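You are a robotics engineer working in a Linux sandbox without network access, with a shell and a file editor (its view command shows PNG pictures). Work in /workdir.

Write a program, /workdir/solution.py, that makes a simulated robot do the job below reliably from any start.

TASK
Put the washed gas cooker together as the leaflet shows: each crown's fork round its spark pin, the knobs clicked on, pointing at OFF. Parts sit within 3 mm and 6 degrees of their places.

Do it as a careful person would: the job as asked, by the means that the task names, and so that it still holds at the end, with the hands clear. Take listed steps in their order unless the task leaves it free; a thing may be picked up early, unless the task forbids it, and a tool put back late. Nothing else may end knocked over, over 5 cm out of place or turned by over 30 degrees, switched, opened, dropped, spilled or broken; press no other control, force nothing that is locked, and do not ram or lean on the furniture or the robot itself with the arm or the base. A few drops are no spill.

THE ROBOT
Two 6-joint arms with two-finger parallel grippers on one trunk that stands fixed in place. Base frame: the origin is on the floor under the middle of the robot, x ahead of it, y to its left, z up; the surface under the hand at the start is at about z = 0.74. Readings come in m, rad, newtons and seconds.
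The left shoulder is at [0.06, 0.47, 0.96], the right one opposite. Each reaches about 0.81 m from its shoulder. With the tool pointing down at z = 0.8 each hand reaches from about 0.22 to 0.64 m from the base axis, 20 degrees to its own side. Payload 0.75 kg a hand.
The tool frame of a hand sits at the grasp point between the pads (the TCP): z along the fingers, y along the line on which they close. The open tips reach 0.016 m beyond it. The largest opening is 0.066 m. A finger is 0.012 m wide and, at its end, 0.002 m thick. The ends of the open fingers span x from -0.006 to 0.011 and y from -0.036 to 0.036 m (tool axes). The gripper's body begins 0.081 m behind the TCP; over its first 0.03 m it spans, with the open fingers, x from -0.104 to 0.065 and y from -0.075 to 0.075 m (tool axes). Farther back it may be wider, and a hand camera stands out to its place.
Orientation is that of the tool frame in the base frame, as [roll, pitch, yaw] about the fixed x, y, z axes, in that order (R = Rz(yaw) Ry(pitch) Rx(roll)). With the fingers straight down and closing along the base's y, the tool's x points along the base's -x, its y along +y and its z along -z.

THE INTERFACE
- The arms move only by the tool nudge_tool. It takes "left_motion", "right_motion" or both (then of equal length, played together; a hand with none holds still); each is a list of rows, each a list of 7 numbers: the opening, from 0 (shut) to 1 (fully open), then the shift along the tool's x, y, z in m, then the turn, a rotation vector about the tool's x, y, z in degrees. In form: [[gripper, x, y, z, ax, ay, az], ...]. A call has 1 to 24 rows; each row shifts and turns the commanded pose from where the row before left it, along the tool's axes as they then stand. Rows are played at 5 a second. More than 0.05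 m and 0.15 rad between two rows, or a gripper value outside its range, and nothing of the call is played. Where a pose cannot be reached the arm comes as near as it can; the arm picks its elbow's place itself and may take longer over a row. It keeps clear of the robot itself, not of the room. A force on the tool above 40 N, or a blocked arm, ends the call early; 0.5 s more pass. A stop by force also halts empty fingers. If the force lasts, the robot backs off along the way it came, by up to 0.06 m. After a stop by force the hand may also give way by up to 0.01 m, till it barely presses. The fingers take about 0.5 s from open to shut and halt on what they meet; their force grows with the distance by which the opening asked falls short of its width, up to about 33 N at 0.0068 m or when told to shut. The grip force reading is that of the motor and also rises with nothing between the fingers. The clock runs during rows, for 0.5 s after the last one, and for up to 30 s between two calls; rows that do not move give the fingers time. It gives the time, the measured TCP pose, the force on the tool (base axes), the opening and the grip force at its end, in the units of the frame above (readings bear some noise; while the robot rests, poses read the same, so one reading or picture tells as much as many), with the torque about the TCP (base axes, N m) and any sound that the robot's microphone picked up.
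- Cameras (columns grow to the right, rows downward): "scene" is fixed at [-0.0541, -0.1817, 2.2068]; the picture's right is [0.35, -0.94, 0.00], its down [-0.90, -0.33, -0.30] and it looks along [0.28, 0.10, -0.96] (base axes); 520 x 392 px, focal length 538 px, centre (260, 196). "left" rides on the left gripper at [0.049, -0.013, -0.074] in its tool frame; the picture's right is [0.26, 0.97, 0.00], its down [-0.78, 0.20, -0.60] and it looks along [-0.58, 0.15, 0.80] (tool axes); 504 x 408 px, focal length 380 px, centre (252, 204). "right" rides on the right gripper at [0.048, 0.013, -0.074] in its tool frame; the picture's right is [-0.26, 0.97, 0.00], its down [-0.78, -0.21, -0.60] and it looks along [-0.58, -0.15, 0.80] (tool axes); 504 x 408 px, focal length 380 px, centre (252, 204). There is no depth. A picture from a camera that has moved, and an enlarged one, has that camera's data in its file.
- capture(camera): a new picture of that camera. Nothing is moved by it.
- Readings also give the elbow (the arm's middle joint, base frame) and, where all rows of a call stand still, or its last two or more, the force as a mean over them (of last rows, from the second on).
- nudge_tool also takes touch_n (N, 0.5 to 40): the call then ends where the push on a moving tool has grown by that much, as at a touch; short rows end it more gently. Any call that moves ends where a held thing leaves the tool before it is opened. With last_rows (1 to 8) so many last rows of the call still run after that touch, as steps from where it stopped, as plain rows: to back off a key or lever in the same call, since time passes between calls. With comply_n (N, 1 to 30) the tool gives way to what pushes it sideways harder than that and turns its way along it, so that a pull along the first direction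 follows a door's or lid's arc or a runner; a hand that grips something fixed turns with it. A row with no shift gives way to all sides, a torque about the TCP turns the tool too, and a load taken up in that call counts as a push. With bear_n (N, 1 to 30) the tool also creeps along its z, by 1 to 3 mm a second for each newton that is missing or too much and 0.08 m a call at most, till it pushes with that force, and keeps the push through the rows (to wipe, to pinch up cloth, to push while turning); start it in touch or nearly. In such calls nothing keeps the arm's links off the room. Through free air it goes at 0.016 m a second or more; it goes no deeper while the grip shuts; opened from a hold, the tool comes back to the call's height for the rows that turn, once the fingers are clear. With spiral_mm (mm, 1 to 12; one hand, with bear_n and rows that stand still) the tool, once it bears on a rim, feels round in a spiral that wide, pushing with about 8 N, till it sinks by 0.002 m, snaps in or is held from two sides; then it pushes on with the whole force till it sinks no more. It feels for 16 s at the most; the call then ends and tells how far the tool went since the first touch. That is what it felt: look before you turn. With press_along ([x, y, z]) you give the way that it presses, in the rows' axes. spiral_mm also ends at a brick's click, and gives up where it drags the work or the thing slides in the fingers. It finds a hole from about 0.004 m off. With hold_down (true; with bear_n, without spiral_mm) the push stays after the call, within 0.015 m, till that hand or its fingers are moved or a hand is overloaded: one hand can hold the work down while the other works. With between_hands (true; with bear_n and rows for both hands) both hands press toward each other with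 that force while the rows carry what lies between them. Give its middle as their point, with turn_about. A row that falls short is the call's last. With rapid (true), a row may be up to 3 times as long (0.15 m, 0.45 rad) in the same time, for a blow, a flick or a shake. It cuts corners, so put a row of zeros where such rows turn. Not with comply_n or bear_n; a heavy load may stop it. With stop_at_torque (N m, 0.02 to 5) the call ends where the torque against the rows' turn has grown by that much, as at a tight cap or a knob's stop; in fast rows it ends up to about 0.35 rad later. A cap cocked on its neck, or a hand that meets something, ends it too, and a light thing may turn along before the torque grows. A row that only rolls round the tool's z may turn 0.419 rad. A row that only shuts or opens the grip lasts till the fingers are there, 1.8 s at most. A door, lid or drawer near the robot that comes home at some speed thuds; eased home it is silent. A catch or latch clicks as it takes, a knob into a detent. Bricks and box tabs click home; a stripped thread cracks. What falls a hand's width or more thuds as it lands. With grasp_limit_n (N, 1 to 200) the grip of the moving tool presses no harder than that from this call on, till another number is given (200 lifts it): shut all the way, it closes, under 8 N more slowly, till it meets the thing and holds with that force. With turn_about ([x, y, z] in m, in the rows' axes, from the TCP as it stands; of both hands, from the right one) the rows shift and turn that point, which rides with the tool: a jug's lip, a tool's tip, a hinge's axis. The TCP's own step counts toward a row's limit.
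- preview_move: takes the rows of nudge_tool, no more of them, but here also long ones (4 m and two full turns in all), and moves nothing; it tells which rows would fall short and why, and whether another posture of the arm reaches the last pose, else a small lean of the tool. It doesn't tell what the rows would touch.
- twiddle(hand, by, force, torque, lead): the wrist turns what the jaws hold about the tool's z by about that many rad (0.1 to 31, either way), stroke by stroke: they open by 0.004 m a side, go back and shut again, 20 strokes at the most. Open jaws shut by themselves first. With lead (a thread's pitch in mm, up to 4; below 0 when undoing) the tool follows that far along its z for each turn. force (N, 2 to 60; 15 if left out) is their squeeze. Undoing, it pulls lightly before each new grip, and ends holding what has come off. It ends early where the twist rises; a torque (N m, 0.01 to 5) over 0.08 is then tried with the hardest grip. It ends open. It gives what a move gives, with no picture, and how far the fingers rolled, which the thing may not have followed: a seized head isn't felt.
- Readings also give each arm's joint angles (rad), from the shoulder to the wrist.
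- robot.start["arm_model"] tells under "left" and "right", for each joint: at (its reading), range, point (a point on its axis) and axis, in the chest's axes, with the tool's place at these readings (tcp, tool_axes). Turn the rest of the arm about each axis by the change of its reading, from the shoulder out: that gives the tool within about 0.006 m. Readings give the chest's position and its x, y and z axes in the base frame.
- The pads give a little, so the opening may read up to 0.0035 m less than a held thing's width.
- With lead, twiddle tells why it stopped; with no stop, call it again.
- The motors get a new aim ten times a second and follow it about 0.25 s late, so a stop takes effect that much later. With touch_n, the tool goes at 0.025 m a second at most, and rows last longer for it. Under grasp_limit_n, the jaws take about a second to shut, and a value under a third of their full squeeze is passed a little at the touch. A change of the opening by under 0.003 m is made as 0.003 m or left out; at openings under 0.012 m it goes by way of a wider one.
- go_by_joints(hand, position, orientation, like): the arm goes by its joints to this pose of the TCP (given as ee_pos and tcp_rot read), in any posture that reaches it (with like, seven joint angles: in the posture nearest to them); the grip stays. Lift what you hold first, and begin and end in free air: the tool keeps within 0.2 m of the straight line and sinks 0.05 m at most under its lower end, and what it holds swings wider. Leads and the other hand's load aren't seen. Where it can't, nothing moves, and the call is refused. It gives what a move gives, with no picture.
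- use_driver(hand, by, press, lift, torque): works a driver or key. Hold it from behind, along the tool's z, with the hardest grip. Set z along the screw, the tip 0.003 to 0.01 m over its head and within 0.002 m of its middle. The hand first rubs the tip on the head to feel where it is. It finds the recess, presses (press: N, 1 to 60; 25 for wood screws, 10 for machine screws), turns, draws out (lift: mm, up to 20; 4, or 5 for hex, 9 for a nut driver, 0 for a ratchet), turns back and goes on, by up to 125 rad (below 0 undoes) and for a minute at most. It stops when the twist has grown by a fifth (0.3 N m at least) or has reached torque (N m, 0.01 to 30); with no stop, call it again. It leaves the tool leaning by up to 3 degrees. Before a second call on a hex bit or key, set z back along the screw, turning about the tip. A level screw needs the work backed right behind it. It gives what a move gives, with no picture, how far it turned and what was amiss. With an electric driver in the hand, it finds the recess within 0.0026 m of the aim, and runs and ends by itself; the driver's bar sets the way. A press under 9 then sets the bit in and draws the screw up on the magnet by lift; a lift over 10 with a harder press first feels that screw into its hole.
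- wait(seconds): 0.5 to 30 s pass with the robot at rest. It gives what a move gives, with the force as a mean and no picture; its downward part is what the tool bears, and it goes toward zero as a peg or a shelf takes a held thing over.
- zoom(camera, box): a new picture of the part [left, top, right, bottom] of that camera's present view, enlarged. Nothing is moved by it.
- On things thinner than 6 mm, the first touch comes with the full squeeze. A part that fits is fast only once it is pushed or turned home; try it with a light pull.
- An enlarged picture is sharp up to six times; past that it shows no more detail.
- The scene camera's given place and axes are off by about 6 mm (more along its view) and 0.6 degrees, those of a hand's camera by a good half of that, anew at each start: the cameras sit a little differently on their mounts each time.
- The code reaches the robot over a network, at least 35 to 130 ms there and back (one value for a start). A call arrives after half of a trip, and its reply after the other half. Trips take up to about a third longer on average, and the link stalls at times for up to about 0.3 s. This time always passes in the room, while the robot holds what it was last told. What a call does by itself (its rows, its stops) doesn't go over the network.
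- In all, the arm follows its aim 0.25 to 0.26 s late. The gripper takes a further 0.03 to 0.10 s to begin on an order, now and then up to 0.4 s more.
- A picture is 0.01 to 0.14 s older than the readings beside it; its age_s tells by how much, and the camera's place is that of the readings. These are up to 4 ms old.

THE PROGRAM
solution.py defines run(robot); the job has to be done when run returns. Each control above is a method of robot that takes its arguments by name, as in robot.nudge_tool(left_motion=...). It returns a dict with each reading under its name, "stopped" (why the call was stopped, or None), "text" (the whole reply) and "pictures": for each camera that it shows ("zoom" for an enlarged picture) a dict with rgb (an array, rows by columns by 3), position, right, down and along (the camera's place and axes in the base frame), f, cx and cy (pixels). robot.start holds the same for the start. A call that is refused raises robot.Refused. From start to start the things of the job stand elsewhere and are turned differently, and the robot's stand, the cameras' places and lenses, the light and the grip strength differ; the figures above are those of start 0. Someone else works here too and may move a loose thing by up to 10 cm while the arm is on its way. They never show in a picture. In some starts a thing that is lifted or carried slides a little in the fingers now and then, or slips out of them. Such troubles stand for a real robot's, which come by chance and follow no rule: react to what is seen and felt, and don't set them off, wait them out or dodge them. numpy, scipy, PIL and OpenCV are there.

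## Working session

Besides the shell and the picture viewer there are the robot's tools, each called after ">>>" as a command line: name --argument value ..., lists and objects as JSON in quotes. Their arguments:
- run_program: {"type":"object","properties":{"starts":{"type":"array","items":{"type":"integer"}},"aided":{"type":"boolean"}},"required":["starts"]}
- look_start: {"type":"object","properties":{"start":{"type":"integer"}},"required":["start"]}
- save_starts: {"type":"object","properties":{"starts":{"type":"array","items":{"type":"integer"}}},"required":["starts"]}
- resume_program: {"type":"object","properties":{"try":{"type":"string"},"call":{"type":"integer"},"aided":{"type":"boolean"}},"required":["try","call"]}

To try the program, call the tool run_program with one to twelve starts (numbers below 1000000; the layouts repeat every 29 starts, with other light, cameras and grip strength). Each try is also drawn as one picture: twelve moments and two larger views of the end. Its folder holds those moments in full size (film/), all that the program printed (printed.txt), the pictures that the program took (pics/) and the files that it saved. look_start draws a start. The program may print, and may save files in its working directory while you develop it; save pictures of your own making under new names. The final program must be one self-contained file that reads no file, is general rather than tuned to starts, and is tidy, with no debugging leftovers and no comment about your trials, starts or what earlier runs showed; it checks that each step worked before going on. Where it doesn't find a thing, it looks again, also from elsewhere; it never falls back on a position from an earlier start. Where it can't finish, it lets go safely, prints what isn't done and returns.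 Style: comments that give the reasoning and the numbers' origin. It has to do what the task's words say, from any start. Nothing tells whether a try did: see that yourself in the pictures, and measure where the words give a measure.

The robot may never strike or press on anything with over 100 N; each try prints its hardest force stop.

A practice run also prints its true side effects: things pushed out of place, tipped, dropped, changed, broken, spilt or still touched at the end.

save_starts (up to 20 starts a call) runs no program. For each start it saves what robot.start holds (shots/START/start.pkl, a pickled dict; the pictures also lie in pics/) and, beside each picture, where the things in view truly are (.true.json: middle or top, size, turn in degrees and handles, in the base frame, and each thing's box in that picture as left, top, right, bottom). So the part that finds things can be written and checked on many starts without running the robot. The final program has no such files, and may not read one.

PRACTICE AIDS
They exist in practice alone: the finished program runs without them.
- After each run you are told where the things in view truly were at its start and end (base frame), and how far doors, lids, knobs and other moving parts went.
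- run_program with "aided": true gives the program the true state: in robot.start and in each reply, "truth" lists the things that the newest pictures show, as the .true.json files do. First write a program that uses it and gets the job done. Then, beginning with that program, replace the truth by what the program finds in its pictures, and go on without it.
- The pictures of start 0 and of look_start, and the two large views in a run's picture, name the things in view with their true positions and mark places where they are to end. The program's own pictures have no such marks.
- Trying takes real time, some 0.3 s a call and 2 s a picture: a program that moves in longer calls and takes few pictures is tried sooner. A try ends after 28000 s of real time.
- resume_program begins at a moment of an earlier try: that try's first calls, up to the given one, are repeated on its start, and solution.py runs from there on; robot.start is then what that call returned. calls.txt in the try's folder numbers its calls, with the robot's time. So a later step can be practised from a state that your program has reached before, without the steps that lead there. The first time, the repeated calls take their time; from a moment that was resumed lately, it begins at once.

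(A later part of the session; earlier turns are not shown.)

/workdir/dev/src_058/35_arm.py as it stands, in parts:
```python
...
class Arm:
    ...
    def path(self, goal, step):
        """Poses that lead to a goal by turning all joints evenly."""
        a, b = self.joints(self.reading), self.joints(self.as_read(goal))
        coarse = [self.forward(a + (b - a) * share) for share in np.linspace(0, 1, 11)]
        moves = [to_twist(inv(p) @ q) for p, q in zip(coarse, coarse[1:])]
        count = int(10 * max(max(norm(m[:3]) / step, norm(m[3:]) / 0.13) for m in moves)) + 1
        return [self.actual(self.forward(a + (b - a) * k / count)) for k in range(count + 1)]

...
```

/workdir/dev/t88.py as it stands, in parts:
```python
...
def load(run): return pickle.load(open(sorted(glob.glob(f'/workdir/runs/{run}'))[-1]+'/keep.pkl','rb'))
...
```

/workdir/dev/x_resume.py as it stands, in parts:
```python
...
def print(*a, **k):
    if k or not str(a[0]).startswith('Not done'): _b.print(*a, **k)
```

>>> run_program --starts '[128,129,130,131,132,133,134,135,136,137,138,139]'

```text
start 128: the program ran to its end; ended at 1219 s after 790 calls; force stops 0; side effects: none; picture: runs/059_start128/film.png
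truly, at the start (base frame, m): table-top gas cooker middle [0.313, -0.061, 0.781], turned -90.0 degrees; large flame crown middle [0.587, -0.143, 0.75], turned -20.0 degrees; large flame cap middle [0.531, -0.283, 0.746], turned 105.0 degrees; round pot support middle [0.289, 0.336, 0.763], turned 177.0 degrees; small flame crown middle [0.491, 0.111, 0.75], turned -125.0 degrees; small flame cap middle [0.499, -0.179, 0.746], turned 57.0 degrees; round pot support middle [0.536, 0.342, 0.763], turned 69.0 degrees; medium flame crown middle [0.493, -0.058, 0.75], turned -130.0 degrees; medium flame cap middle [0.591, 0.152, 0.746], turned -83.0 degrees; round pot support middle [0.257, -0.423, 0.763], turned -92.0 degrees; gas knob middle [0.501, -0.41, 0.753], turned 73.0 degrees; gas knob middle [0.418, -0.455, 0.753], turned 133.0 degrees; gas knob middle [0.457, -0.349, 0.753], turned -78.0 degrees
truly, at the end (base frame, m): table-top gas cooker middle [0.313, -0.061, 0.781], turned -90.0 degrees; large flame crown middle [0.332, 0.104, 0.815], turned -92.0 degrees; large flame cap middle [0.327, 0.105, 0.826], turned -180.0 degrees; round pot support middle [0.326, -0.061, 0.821], turned 180.0 degrees; small flame crown middle [0.331, -0.062, 0.815], turned -91.0 degrees; small flame cap middle [0.325, -0.063, 0.826], turned 85.0 degrees; round pot support middle [0.325, 0.104, 0.821], turned -1.0 degrees; medium flame crown middle [0.328, -0.227, 0.815], turned -90.0 degrees; medium flame cap middle [0.322, -0.227, 0.826], turned -145.0 degrees; round pot support middle [0.323, -0.227, 0.821], turned 179.0 degrees; gas knob middle [0.221, -0.06, 0.813], turned -89.0 degrees; gas knob middle [0.219, -0.225, 0.813], turned -88.0 degrees; gas knob middle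 [0.222, 0.104, 0.813], turned -92.0 degrees

start 129: the program ran to its end; ended at 1290 s after 849 calls; force stops 0; side effects: none; picture: runs/059_start129/film.png
truly, at the start (base frame, m): table-top gas cooker middle [0.447, 0.064, 0.781], turned -91.0 degrees; large flame crown middle [0.656, -0.063, 0.75], turned 11.0 degrees; large flame cap middle [0.747, -0.281, 0.746], turned 126.0 degrees; round pot support middle [0.439, 0.464, 0.763], turned 92.0 degrees; small flame crown middle [0.621, 0.353, 0.75], turned -57.0 degrees; small flame cap middle [0.611, 0.043, 0.746], turned -101.0 degrees; round pot support middle [0.623, 0.497, 0.763], turned 153.0 degrees; medium flame crown middle [0.688, 0.126, 0.75], turned -29.0 degrees; medium flame cap middle [0.629, -0.275, 0.746], turned 55.0 degrees; round pot support middle [0.401, -0.298, 0.763], turned -7.0 degrees; gas knob middle [0.512, -0.265, 0.753], turned 162.0 degrees; gas knob middle [0.516, -0.341, 0.753], turned -102.0 degrees; gas knob middle [0.627, -0.189, 0.753], turned 47.0 degrees
truly, at the end (base frame, m): table-top gas cooker middle [0.447, 0.064, 0.781], turned -91.0 degrees; large flame crown middle [0.466, 0.229, 0.815], turned -90.0 degrees; large flame cap middle [0.46, 0.229, 0.826], turned -172.0 degrees; round pot support middle [0.459, 0.065, 0.821], turned -1.0 degrees; small flame crown middle [0.464, 0.064, 0.815], turned -91.0 degrees; small flame cap middle [0.46, 0.064, 0.826], turned -123.0 degrees; round pot support middle [0.459, 0.23, 0.821], turned 90.0 degrees; medium flame cap middle [0.458, -0.101, 0.826], turned 73.0 degrees; round pot support middle [0.458, -0.1, 0.821], turned -1.0 degrees; gas knob middle [0.355, 0.065, 0.813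], turned -91.0 degrees; gas knob middle [0.353, -0.1, 0.813], turned -89.0 degrees; gas knob middle [0.356, 0.23, 0.813], turned -91.0 degrees
pot support: it is not where it was

start 130: the program ran to its end; ended at 1123 s after 750 calls; force stops 0; side effects: none; picture: runs/059_start130/film.png
truly, at the start (base frame, m): table-top gas cooker middle [0.316, 0.03, 0.781], turned -90.0 degrees; large flame crown middle [0.604, -0.063, 0.75], turned -111.0 degrees; large flame cap middle [0.593, -0.255, 0.746], turned 77.0 degrees; round pot support middle [0.359, 0.373, 0.763], turned 107.0 degrees; small flame crown middle [0.522, 0.221, 0.75], turned -80.0 degrees; small flame cap middle [0.513, -0.108, 0.746], turned 8.0 degrees; round pot support middle [0.536, 0.36, 0.763], turned -28.0 degrees; medium flame crown middle [0.5, 0.146, 0.75], turned -72.0 degrees; medium flame cap middle [0.531, 0.034, 0.746], turned -64.0 degrees; round pot support middle [0.278, -0.353, 0.763], turned -89.0 degrees; gas knob middle [0.323, -0.256, 0.753], turned -94.0 degrees; gas knob middle [0.412, -0.348, 0.753], turned -89.0 degrees; gas knob middle [0.526, -0.21, 0.753], turned 178.0 degrees
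truly, at the end (base frame, m): table-top gas cooker middle [0.316, 0.03, 0.781], turned -90.0 degrees; large flame crown middle [0.332, 0.195, 0.815], turned -91.0 degrees; large flame cap middle [0.326, 0.195, 0.826], turned 118.0 degrees; round pot support middle [0.326, 0.195, 0.821], turned 90.0 degrees; small flame crown middle [0.333, 0.03, 0.815], turned -89.0 degrees; small flame cap middle [0.327, 0.03, 0.826], turned 30.0 degrees; round pot support middle [0.328, 0.03, 0.821], turned -89.0 degrees; medium flame crown middle [0.335, -0.135, 0.815], turned -87.0 degrees; medium flame cap middle [0.33, -0.136, 0.826], turned -89.0 degrees; round pot support middle [0.33, -0.134, 0.821], turned -90.0 degrees; gas knob middle [0.224, 0.03, 0.813], turned -89.0 degrees; gas knob middle [0.225, -0.135, 0.813], turned -88.0 degrees; gas knob middle [0.223, 0.195, 0.813], turned -91.0 degrees

start 131: the program ran to its end; ended at 1288 s after 862 calls; force stops 0; side effects: none; picture: runs/059_start131/film.png
truly, at the start (base frame, m): table-top gas cooker middle [0.371, -0.048, 0.781], turned -91.0 degrees; large flame crown middle [0.568, -0.189, 0.75], turned 101.0 degrees; large flame cap middle [0.584, -0.277, 0.746], turned -175.0 degrees; round pot support middle [0.372, 0.368, 0.763], turned 131.0 degrees; small flame crown middle [0.642, 0.178, 0.75], turned 145.0 degrees; small flame cap middle [0.562, -0.073, 0.746], turned 94.0 degrees; round pot support middle [0.579, 0.344, 0.763], turned 122.0 degrees; medium flame crown middle [0.648, 0.047, 0.75], turned 125.0 degrees; medium flame cap middle [0.55, 0.096, 0.746], turned 64.0 degrees; round pot support middle [0.322, -0.479, 0.763], turned 34.0 degrees; gas knob middle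 [0.323, -0.356, 0.753], turned -57.0 degrees; gas knob middle [0.451, -0.37, 0.753], turned -117.0 degrees; gas knob middle [0.597, -0.356, 0.753], turned 69.0 degrees
truly, at the end (base frame, m): table-top gas cooker middle [0.371, -0.049, 0.781], turned -91.0 degrees; large flame crown middle [0.392, 0.116, 0.815], turned -93.0 degrees; large flame cap middle [0.386, 0.116, 0.826], turned -122.0 degrees; round pot support middle [0.386, 0.116, 0.821], turned 88.0 degrees; small flame crown middle [0.389, -0.049, 0.815], turned -88.0 degrees; small flame cap middle [0.383, -0.05, 0.826], turned 103.0 degrees; round pot support middle [0.383, -0.05, 0.821], turned 89.0 degrees; medium flame crown middle [0.385, -0.215, 0.815], turned -92.0 degrees; medium flame cap middle [0.379, -0.215, 0.826], turned 25.0 degrees; round pot support middle [0.378, -0.214, 0.821], turned 89.0 degrees; gas knob middle [0.279, -0.046, 0.813], turned -90.0 degrees; gas knob middle [0.275, -0.211, 0.813], turned -90.0 degrees; gas knob middle [0.283, 0.118, 0.813], turned -93.0 degrees

start 132: the program ran to its end; ended at 1344 s after 937 calls; force stops 0; side effects: none; picture: runs/059_start132/film.png
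truly, at the start (base frame, m): table-top gas cooker middle [0.383, 0.06, 0.781], turned -90.0 degrees; large flame crown middle [0.555, -0.124, 0.75], turned 166.0 degrees; large flame cap middle [0.629, 0.065, 0.746], turned 90.0 degrees; round pot support middle [0.352, 0.446, 0.763], turned -5.0 degrees; small flame crown middle [0.558, 0.276, 0.75], turned -145.0 degrees; small flame cap middle [0.555, 0.021, 0.746], turned 109.0 degrees; round pot support middle [0.534, 0.418, 0.763], turned -59.0 degrees; medium flame crown middle [0.636, 0.149, 0.75], turned -174.0 degrees; medium flame cap middle [0.548, 0.111, 0.746], turned -103.0 degrees; round pot support middle [0.31, -0.32, 0.763], turned -101.0 degrees; gas knob middle [0.475, -0.257, 0.753], turned 125.0 degrees; gas knob middle [0.445, -0.442, 0.753], turned -137.0 degrees; gas knob middle [0.641, -0.177, 0.753], turned -9.0 degrees
truly, at the end (base frame, m): table-top gas cooker middle [0.383, 0.06, 0.781], turned -90.0 degrees; large flame crown middle [0.4, 0.225, 0.815], turned -89.0 degrees; large flame cap middle [0.394, 0.226, 0.826], turned -50.0 degrees; round pot support middle [0.395, 0.225, 0.821], turned 0.0 degrees; small flame crown middle [0.401, 0.06, 0.815], turned -92.0 degrees; small flame cap middle [0.395, 0.061, 0.826], turned 3.0 degrees; round pot support middle [0.397, 0.06, 0.821], turned -90.0 degrees; medium flame crown middle [0.401, -0.106, 0.815], turned -90.0 degrees; medium flame cap middle [0.396, -0.105, 0.826], turned -171.0 degrees; round pot support middle [0.394, -0.106, 0.821], turned -90.0 degrees; gas knob middle [0.291, 0.225, 0.813], turned -91.0 degrees; gas knob middle [0.291, -0.105, 0.813], turned -90.0 degrees; gas knob middle [0.291, 0.06,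 0.813], turned -90.0 degrees
medium crown: it is not where it was

start 133: the program ran to its end; ended at 1220 s after 808 calls; force stops 0; side effects: none; picture: runs/059_start133/film.png
truly, at the start (base frame, m): table-top gas cooker middle [0.325, 0.065, 0.781], turned -87.0 degrees; large flame crown middle [0.546, -0.124, 0.75], turned 149.0 degrees; large flame cap middle [0.489, -0.379, 0.746], turned -60.0 degrees; round pot support middle [0.333, 0.42, 0.763], turned -91.0 degrees; small flame crown middle [0.573, 0.295, 0.75], turned -83.0 degrees; small flame cap middle [0.527, 0.204, 0.746], turned -82.0 degrees; round pot support middle [0.52, 0.447, 0.763], turned 63.0 degrees; medium flame crown middle [0.614, 0.176, 0.75], turned 145.0 degrees; medium flame cap middle [0.505, 0.064, 0.746], turned -71.0 degrees; round pot support middle [0.295, -0.423, 0.763], turned -11.0 degrees; gas knob middle [0.328, -0.253, 0.753], turned -76.0 degrees; gas knob middle [0.483, -0.261, 0.753], turned 150.0 degrees; gas knob middle [0.635, -0.198, 0.753], turned -65.0 degrees
truly, at the end (base frame, m): table-top gas cooker middle [0.325, 0.065, 0.781], turned -87.0 degrees; large flame crown middle [0.334, 0.231, 0.815], turned -90.0 degrees; large flame cap middle [0.328, 0.231, 0.826], turned -77.0 degrees; round pot support middle [0.336, 0.066, 0.821], turned -177.0 degrees; small flame crown middle [0.342, 0.066, 0.815], turned -89.0 degrees; small flame cap middle [0.337, 0.066, 0.826], turned -105.0 degrees; round pot support middle [0.33, 0.23, 0.821], turned 2.0 degrees; medium flame crown middle [0.35, -0.098, 0.815], turned -87.0 degrees; medium flame cap middle [0.344, -0.098, 0.826], turned -55.0 degrees; round pot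 support middle [0.343, -0.099, 0.821], turned 93.0 degrees; gas knob middle [0.233, 0.061, 0.813], turned -87.0 degrees; gas knob middle [0.24, -0.104, 0.813], turned -87.0 degrees; gas knob middle [0.225, 0.226, 0.813], turned -89.0 degrees
large cap: the right arm stopped: stopped in row 17 (right hand): the held thing left the tool; the commanded pose is now the measured one
large cap: the fingers did not close on it
pot support: the left arm stopped: stopped in row 4 (left hand): the held thing left the tool; the commanded pose is now the measured one

start 134: the program ran to its end; ended at 1177 s after 752 calls; force stops 0; side effects: none; picture: runs/059_start134/film.png
truly, at the start (base frame, m): table-top gas cooker middle [0.333, 0.01, 0.781], turned -90.0 degrees; large flame crown middle [0.521, -0.151, 0.75], turned -66.0 degrees; large flame cap middle [0.624, -0.266, 0.746], turned 157.0 degrees; round pot support middle [0.285, 0.372, 0.763], turned -119.0 degrees; small flame crown middle [0.453, 0.3, 0.75], turned 97.0 degrees; small flame cap middle [0.61, -0.151, 0.746], turned 130.0 degrees; round pot support middle [0.631, 0.351, 0.763], turned 2.0 degrees; medium flame crown middle [0.605, 0.119, 0.75], turned -72.0 degrees; medium flame cap middle [0.525, -0.024, 0.746], turned -180.0 degrees; round pot support middle [0.279, -0.388, 0.763], turned -60.0 degrees; gas knob middle [0.401, -0.287, 0.753], turned -72.0 degrees; gas knob middle [0.516, -0.3, 0.753], turned -96.0 degrees; gas knob middle [0.487, -0.355, 0.753], turned 17.0 degrees
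truly, at the end (base frame, m): table-top gas cooker middle [0.333, 0.01, 0.781], turned -90.0 degrees; large flame crown middle [0.351, 0.175, 0.815], turned -90.0 degrees; large flame cap middle [0.346, 0.175, 0.826], turned -138.0 degrees; round pot support middle [0.345, 0.175, 0.821], turned -90.0 degrees; small flame crown middle [0.351, 0.01, 0.815], turned -91.0 degrees; small flame cap middle [0.345, 0.011, 0.826], turned 160.0 degrees; round pot support middle [0.345, 0.01, 0.821], turned 0.0 degrees; medium flame crown middle [0.351, -0.155, 0.815], turned -91.0 degrees; medium flame cap middle [0.346, -0.155, 0.826], turned -175.0 degrees; round pot support middle [0.345, -0.154, 0.821], turned 1.0 degrees; gas knob middle [0.241, 0.175, 0.813], turned -91.0 degrees; gas knob middle [0.241, 0.01, 0.813], turned -89.0 degrees; gas knob middle [0.241, -0.155, 0.813], turned -89.0 degrees
large crown: the fingers did not close on it

start 135: the program ran to its end; ended at 1225 s after 792 calls; force stops 0; side effects: none; picture: runs/059_start135/film.png
truly, at the start (base frame, m): table-top gas cooker middle [0.364, -0.069, 0.781], turned -89.0 degrees; large flame crown middle [0.59, -0.173, 0.75], turned -90.0 degrees; large flame cap middle [0.644, -0.315, 0.746], turned 81.0 degrees; round pot support middle [0.309, 0.317, 0.763], turned -152.0 degrees; small flame crown middle [0.65, 0.045, 0.75], turned -27.0 degrees; small flame cap middle [0.562, -0.257, 0.746], turned -56.0 degrees; round pot support middle [0.623, 0.305, 0.763], turned -123.0 degrees; medium flame crown middle [0.542, 0.123, 0.75], turned 32.0 degrees; medium flame cap middle [0.604, -0.061, 0.746], turned 26.0 degrees; round pot support middle [0.354,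 -0.476, 0.763], turned -159.0 degrees; gas knob middle [0.474, -0.361, 0.753], turned 86.0 degrees; gas knob middle [0.61, -0.512, 0.753], turned 75.0 degrees; gas knob middle [0.529, -0.386, 0.753], turned 164.0 degrees
truly, at the end (base frame, m): table-top gas cooker middle [0.364, -0.069, 0.781], turned -89.0 degrees; large flame crown middle [0.378, 0.097, 0.815], turned -90.0 degrees; large flame cap middle [0.373, 0.096, 0.826], turned 132.0 degrees; round pot support middle [0.377, -0.069, 0.821], turned 2.0 degrees; small flame crown middle [0.381, -0.069, 0.815], turned -88.0 degrees; small flame cap middle [0.375, -0.07, 0.826], turned -25.0 degrees; round pot support middle [0.374, 0.096, 0.821], turned -179.0 degrees; medium flame crown middle [0.385, -0.234, 0.815], turned -91.0 degrees; medium flame cap middle [0.379, -0.235, 0.826], turned -92.0 degrees; round pot support middle [0.379, -0.234, 0.821], turned -178.0 degrees; gas knob middle [0.269, 0.094, 0.813], turned -90.0 degrees; gas knob middle [0.276, -0.236, 0.813], turned -88.0 degrees; gas knob middle [0.272, -0.071, 0.813], turned -88.0 degrees
small crown: the fingers did not close on it

start 136: the program ran to its end; ended at 1240 s after 822 calls; force stops 0; side effects: none; picture: runs/059_start136/film.png
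truly, at the start (base frame, m): table-top gas cooker middle [0.361, -0.029, 0.781], turned -90.0 degrees; large flame crown middle [0.627, -0.211, 0.75], turned -113.0 degrees; large flame cap middle [0.528, -0.404, 0.746], turned 170.0 degrees; round pot support middle [0.28, 0.326, 0.763], turned 110.0 degrees; small flame crown middle [0.692, 0.184, 0.75], turned 32.0 degrees; small flame cap middle [0.642, -0.055, 0.746], turned -25.0 degrees; round pot support middle [0.455, 0.367, 0.763], turned 175.0 degrees; medium flame crown middle [0.569, 0.071, 0.75], turned -65.0 degrees; medium flame cap middle [0.548, -0.05, 0.746], turned -62.0 degrees; round pot support middle [0.303, -0.407, 0.763], turned 89.0 degrees; gas knob middle [0.522, -0.241, 0.753], turned 34.0 degrees; gas knob middle [0.453, -0.356, 0.753], turned -65.0 degrees; gas knob middle [0.576, -0.311, 0.753], turned -42.0 degrees
truly, at the end (base frame, m): table-top gas cooker middle [0.361, -0.029, 0.781], turned -90.0 degrees; large flame crown middle [0.378, 0.136, 0.815], turned -90.0 degrees; large flame cap middle [0.372, 0.136, 0.826], turned -121.0 degrees; round pot support middle [0.373, -0.027, 0.821], turned 90.0 degrees; small flame crown middle [0.379, -0.029, 0.815], turned -85.0 degrees; small flame cap middle [0.373, -0.03, 0.826], turned -156.0 degrees; round pot support middle [0.374, 0.136, 0.821], turned -180.0 degrees; medium flame crown middle [0.38, -0.194, 0.815], turned -91.0 degrees; medium flame cap middle [0.375, -0.194, 0.826], turned -61.0 degrees; round pot support middle [0.373, -0.194, 0.821], turned 90.0 degrees; gas knob middle [0.269, 0.136, 0.813], turned -92.0 degrees; gas knob middle [0.27, -0.194, 0.813], turned -91.0 degrees; gas knob middle [0.269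, -0.029, 0.813], turned -91.0 degrees

start 137: the program ran to its end; ended at 1192 s after 773 calls; force stops 0; side effects: none; picture: runs/059_start137/film.png
truly, at the start (base frame, m): table-top gas cooker middle [0.378, -0.044, 0.781], turned -89.0 degrees; large flame crown middle [0.65, -0.147, 0.75], turned 21.0 degrees; large flame cap middle [0.559, -0.399, 0.746], turned -116.0 degrees; round pot support middle [0.301, 0.325, 0.763], turned 139.0 degrees; small flame crown middle [0.57, 0.192, 0.75], turned -160.0 degrees; small flame cap middle [0.569, -0.008, 0.746], turned -125.0 degrees; round pot support middle [0.481, 0.377, 0.763], turned 97.0 degrees; medium flame crown middle [0.57, 0.113, 0.75], turned -92.0 degrees; medium flame cap middle [0.563, -0.161, 0.746], turned 108.0 degrees; round pot support middle [0.343, -0.499, 0.763], turned 31.0 degrees; gas knob middle [0.439, -0.336, 0.753], turned 31.0 degrees; gas knob middle [0.553, -0.321, 0.753], turned -42.0 degrees; gas knob middle [0.63, -0.234, 0.753], turned -155.0 degrees
truly, at the end (base frame, m): table-top gas cooker middle [0.378, -0.044, 0.781], turned -89.0 degrees; large flame crown middle [0.392, 0.121, 0.815], turned -89.0 degrees; large flame cap middle [0.386, 0.121, 0.826], turned -40.0 degrees; round pot support middle [0.39, -0.044, 0.821], turned -179.0 degrees; small flame crown middle [0.396, -0.044, 0.815], turned -86.0 degrees; small flame cap middle [0.39, -0.044, 0.826], turned -142.0 degrees; round pot support middle [0.386, 0.121, 0.821], turned 90.0 degrees; medium flame crown middle [0.398, -0.209, 0.815], turned -91.0 degrees; medium flame cap middle [0.392, -0.209, 0.826], turned 114.0 degrees; round pot support middle [0.391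, -0.21, 0.821], turned 90.0 degrees; gas knob middle [0.288, -0.21, 0.813], turned -89.0 degrees; gas knob middle [0.286, -0.045, 0.813], turned -89.0 degrees; gas knob middle [0.283, 0.12, 0.813], turned -90.0 degrees

start 138: the program ran to its end; ended at 1358 s after 863 calls; force stops 0; side effects: none; picture: runs/059_start138/film.png
truly, at the start (base frame, m): table-top gas cooker middle [0.366, -0.036, 0.781], turned -94.0 degrees; large flame crown middle [0.621, -0.155, 0.75], turned -60.0 degrees; large flame cap middle [0.59, -0.259, 0.746], turned -121.0 degrees; round pot support middle [0.403, 0.357, 0.763], turned 117.0 degrees; small flame crown middle [0.566, 0.147, 0.75], turned 67.0 degrees; small flame cap middle [0.554, -0.039, 0.746], turned -159.0 degrees; round pot support middle [0.64, 0.287, 0.763], turned -177.0 degrees; medium flame crown middle [0.56, 0.049, 0.75], turned -64.0 degrees; medium flame cap middle [0.648, -0.061, 0.746], turned 106.0 degrees; round pot support middle [0.298, -0.397, 0.763], turned 71.0 degrees; gas knob middle [0.425, -0.369, 0.753], turned -56.0 degrees; gas knob middle [0.578, -0.44, 0.753], turned -125.0 degrees; gas knob middle [0.539, -0.353, 0.753], turned -104.0 degrees
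truly, at the end (base frame, m): table-top gas cooker middle [0.366, -0.036, 0.781], turned -94.0 degrees; large flame crown middle [0.393, 0.128, 0.815], turned -93.0 degrees; large flame cap middle [0.387, 0.129, 0.826], turned -67.0 degrees; round pot support middle [0.387, 0.128, 0.821], turned 86.0 degrees; small flame crown middle [0.384, -0.036, 0.815], turned -95.0 degrees; small flame cap middle [0.378, -0.036, 0.826], turned -158.0 degrees; round pot support middle [0.378, -0.038, 0.821], turned 176.0 degrees; medium flame crown middle [0.373, -0.202, 0.815], turned -94.0 degrees; medium flame cap middle [0.368, -0.202, 0.826], turned -34.0 degrees; round pot support middle [0.368, -0.201, 0.821], turned 87.0 degrees; gas knob middle [0.274, -0.03, 0.813], turned -93.0 degrees; gas knob middle [0.263, -0.195, 0.813], turned -92.0 degrees; gas knob middle [0.284, 0.135, 0.813], turned -95.0 degrees
medium crown: the fingers did not close on it

start 139: the program ran to its end; ended at 1260 s after 822 calls; force stops 0; side effects: none; picture: runs/059_start139/film.png
truly, at the start (base frame, m): table-top gas cooker middle [0.356, 0.1, 0.781], turned -91.0 degrees; large flame crown middle [0.605, -0.053, 0.75], turned 129.0 degrees; large flame cap middle [0.641, -0.173, 0.746], turned 108.0 degrees; round pot support middle [0.324, 0.443, 0.763], turned -1.0 degrees; small flame crown middle [0.592, 0.29, 0.75], turned -93.0 degrees; small flame cap middle [0.546, -0.18, 0.746], turned -52.0 degrees; round pot support middle [0.652, 0.405, 0.763], turned -100.0 degrees; medium flame crown middle [0.627, 0.083, 0.75], turned 166.0 degrees; medium flame cap middle [0.547, 0.125, 0.746], turned -165.0 degrees; round pot support middle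 [0.329, -0.346, 0.763], turned 83.0 degrees; gas knob middle [0.458, -0.252, 0.753], turned -145.0 degrees; gas knob middle [0.518, -0.342, 0.753], turned 53.0 degrees; gas knob middle [0.611, -0.316, 0.753], turned 38.0 degrees
truly, at the end (base frame, m): table-top gas cooker middle [0.356, 0.1, 0.781], turned -91.0 degrees; large flame crown middle [0.376, 0.264, 0.815], turned -92.0 degrees; large flame cap middle [0.37, 0.264, 0.826], turned -173.0 degrees; round pot support middle [0.371, 0.264, 0.821], turned -91.0 degrees; small flame crown middle [0.374, 0.1, 0.815], turned -91.0 degrees; small flame cap middle [0.368, 0.1, 0.826], turned -45.0 degrees; round pot support middle [0.368, 0.1, 0.821], turned 179.0 degrees; medium flame cap middle [0.364, -0.064, 0.826], turned -151.0 degrees; round pot support middle [0.364, -0.066, 0.821], turned 89.0 degrees; gas knob middle [0.267, 0.266, 0.813], turned -92.0 degrees; gas knob middle [0.261, -0.064, 0.813], turned -90.0 degrees; gas knob middle [0.264, 0.101, 0.813], turned -90.0 degrees
medium cap: the left arm stopped: stopped in row 19 (left hand): the held thing left the tool; the commanded pose is now the measured one
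```

```bash
cd /workdir/dev && python - <<'EOF'
import cv2, numpy as np, glob, json, os
out=[]
for r,(cx,cy) in (('059_start129',(0.458,-0.101)),('059_start139',(0.364,-0.065))):
    fs=sorted(glob.glob(f'../runs/{r}/pics/*.png'))[-14:]
    best=[]
    for f in fs:
        j=f[:-4]+'.json'
        if not os.path.exists(j): continue
        c=json.load(open(j))
        try:
            p=np.array([cx,cy,.815])-np.array(c['position']); z=p@np.array(c['along'])
            u=c['cx']+c['f']*(p@np.array(c['right']))/z; v=c['cy']+c['f']*(p@np.array(c['down']))/z
        except KeyError as e:
            print(c.keys()); break
        if 0<z<.3: best.append((abs(u-252)+abs(v-204),f))
    best.sort(); print(r,[os.path.basename(b[1]) for b in best[:2]])
    out.append(np.hstack([cv2.imread(b[1]) for b in best[:2]]))
a=np.vstack(out); cv2.imwrite('a.png',(255*(a/255.)**.7).astype(np.uint8))
EOF
```

```text
059_start129 ['879_right.png', '867_right.png']
059_start139 ['852_right.png', '854_right.png']
```

View /workdir/dev/a.png

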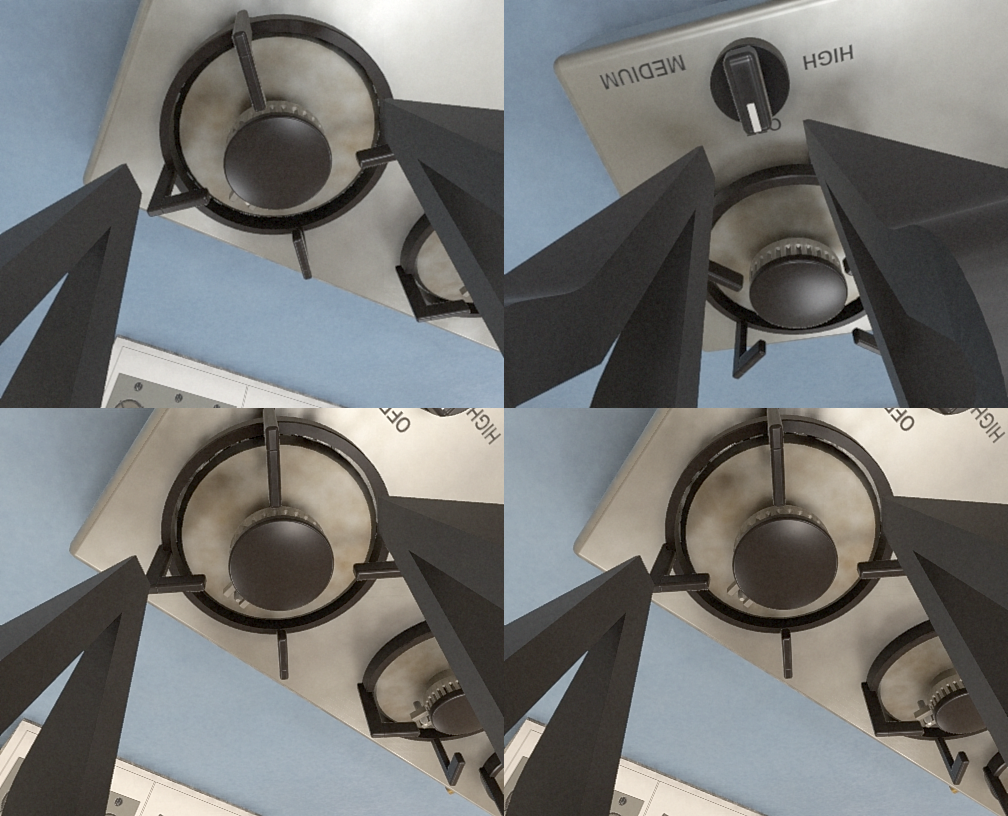

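```bash
cd /workdir/dev && python - <<'EOF'
import cv2, numpy as np, glob, json, os
r,(cx,cy)='059_start129',(0.458+.032,-0.101)
tiles=[]
for f in sorted(glob.glob(f'../runs/{r}/pics/*.png')):
    n=int(os.path.basename(f).split('_')[0])
    if not 120<n<520: continue
    c=json.load(open(f[:-4]+'.json'))
    p=np.array([cx,cy,.815])-np.array(c['position']); z=p@np.array(c['along'])
    u=c['cx']+c['f']*(p@np.array(c['right']))/z; v=c['cy']+c['f']*(p@np.array(c['down']))/z
    if .13<z<.22 and 60<u<440 and 40<v<360:
        a=cv2.getRectSubPix(cv2.imread(f),(170,170),(u,v)); a=cv2.resize(a,None,fx=1.8,fy=1.8,interpolation=cv2.INTER_CUBIC)
        cv2.putText(a,str(n),(5,15),0,.5,(0,0,255),1); tiles.append(a)
print(len(tiles)); cv2.imwrite('a.png',np.hstack(tiles[:4]))
EOF
```

```text
9
```

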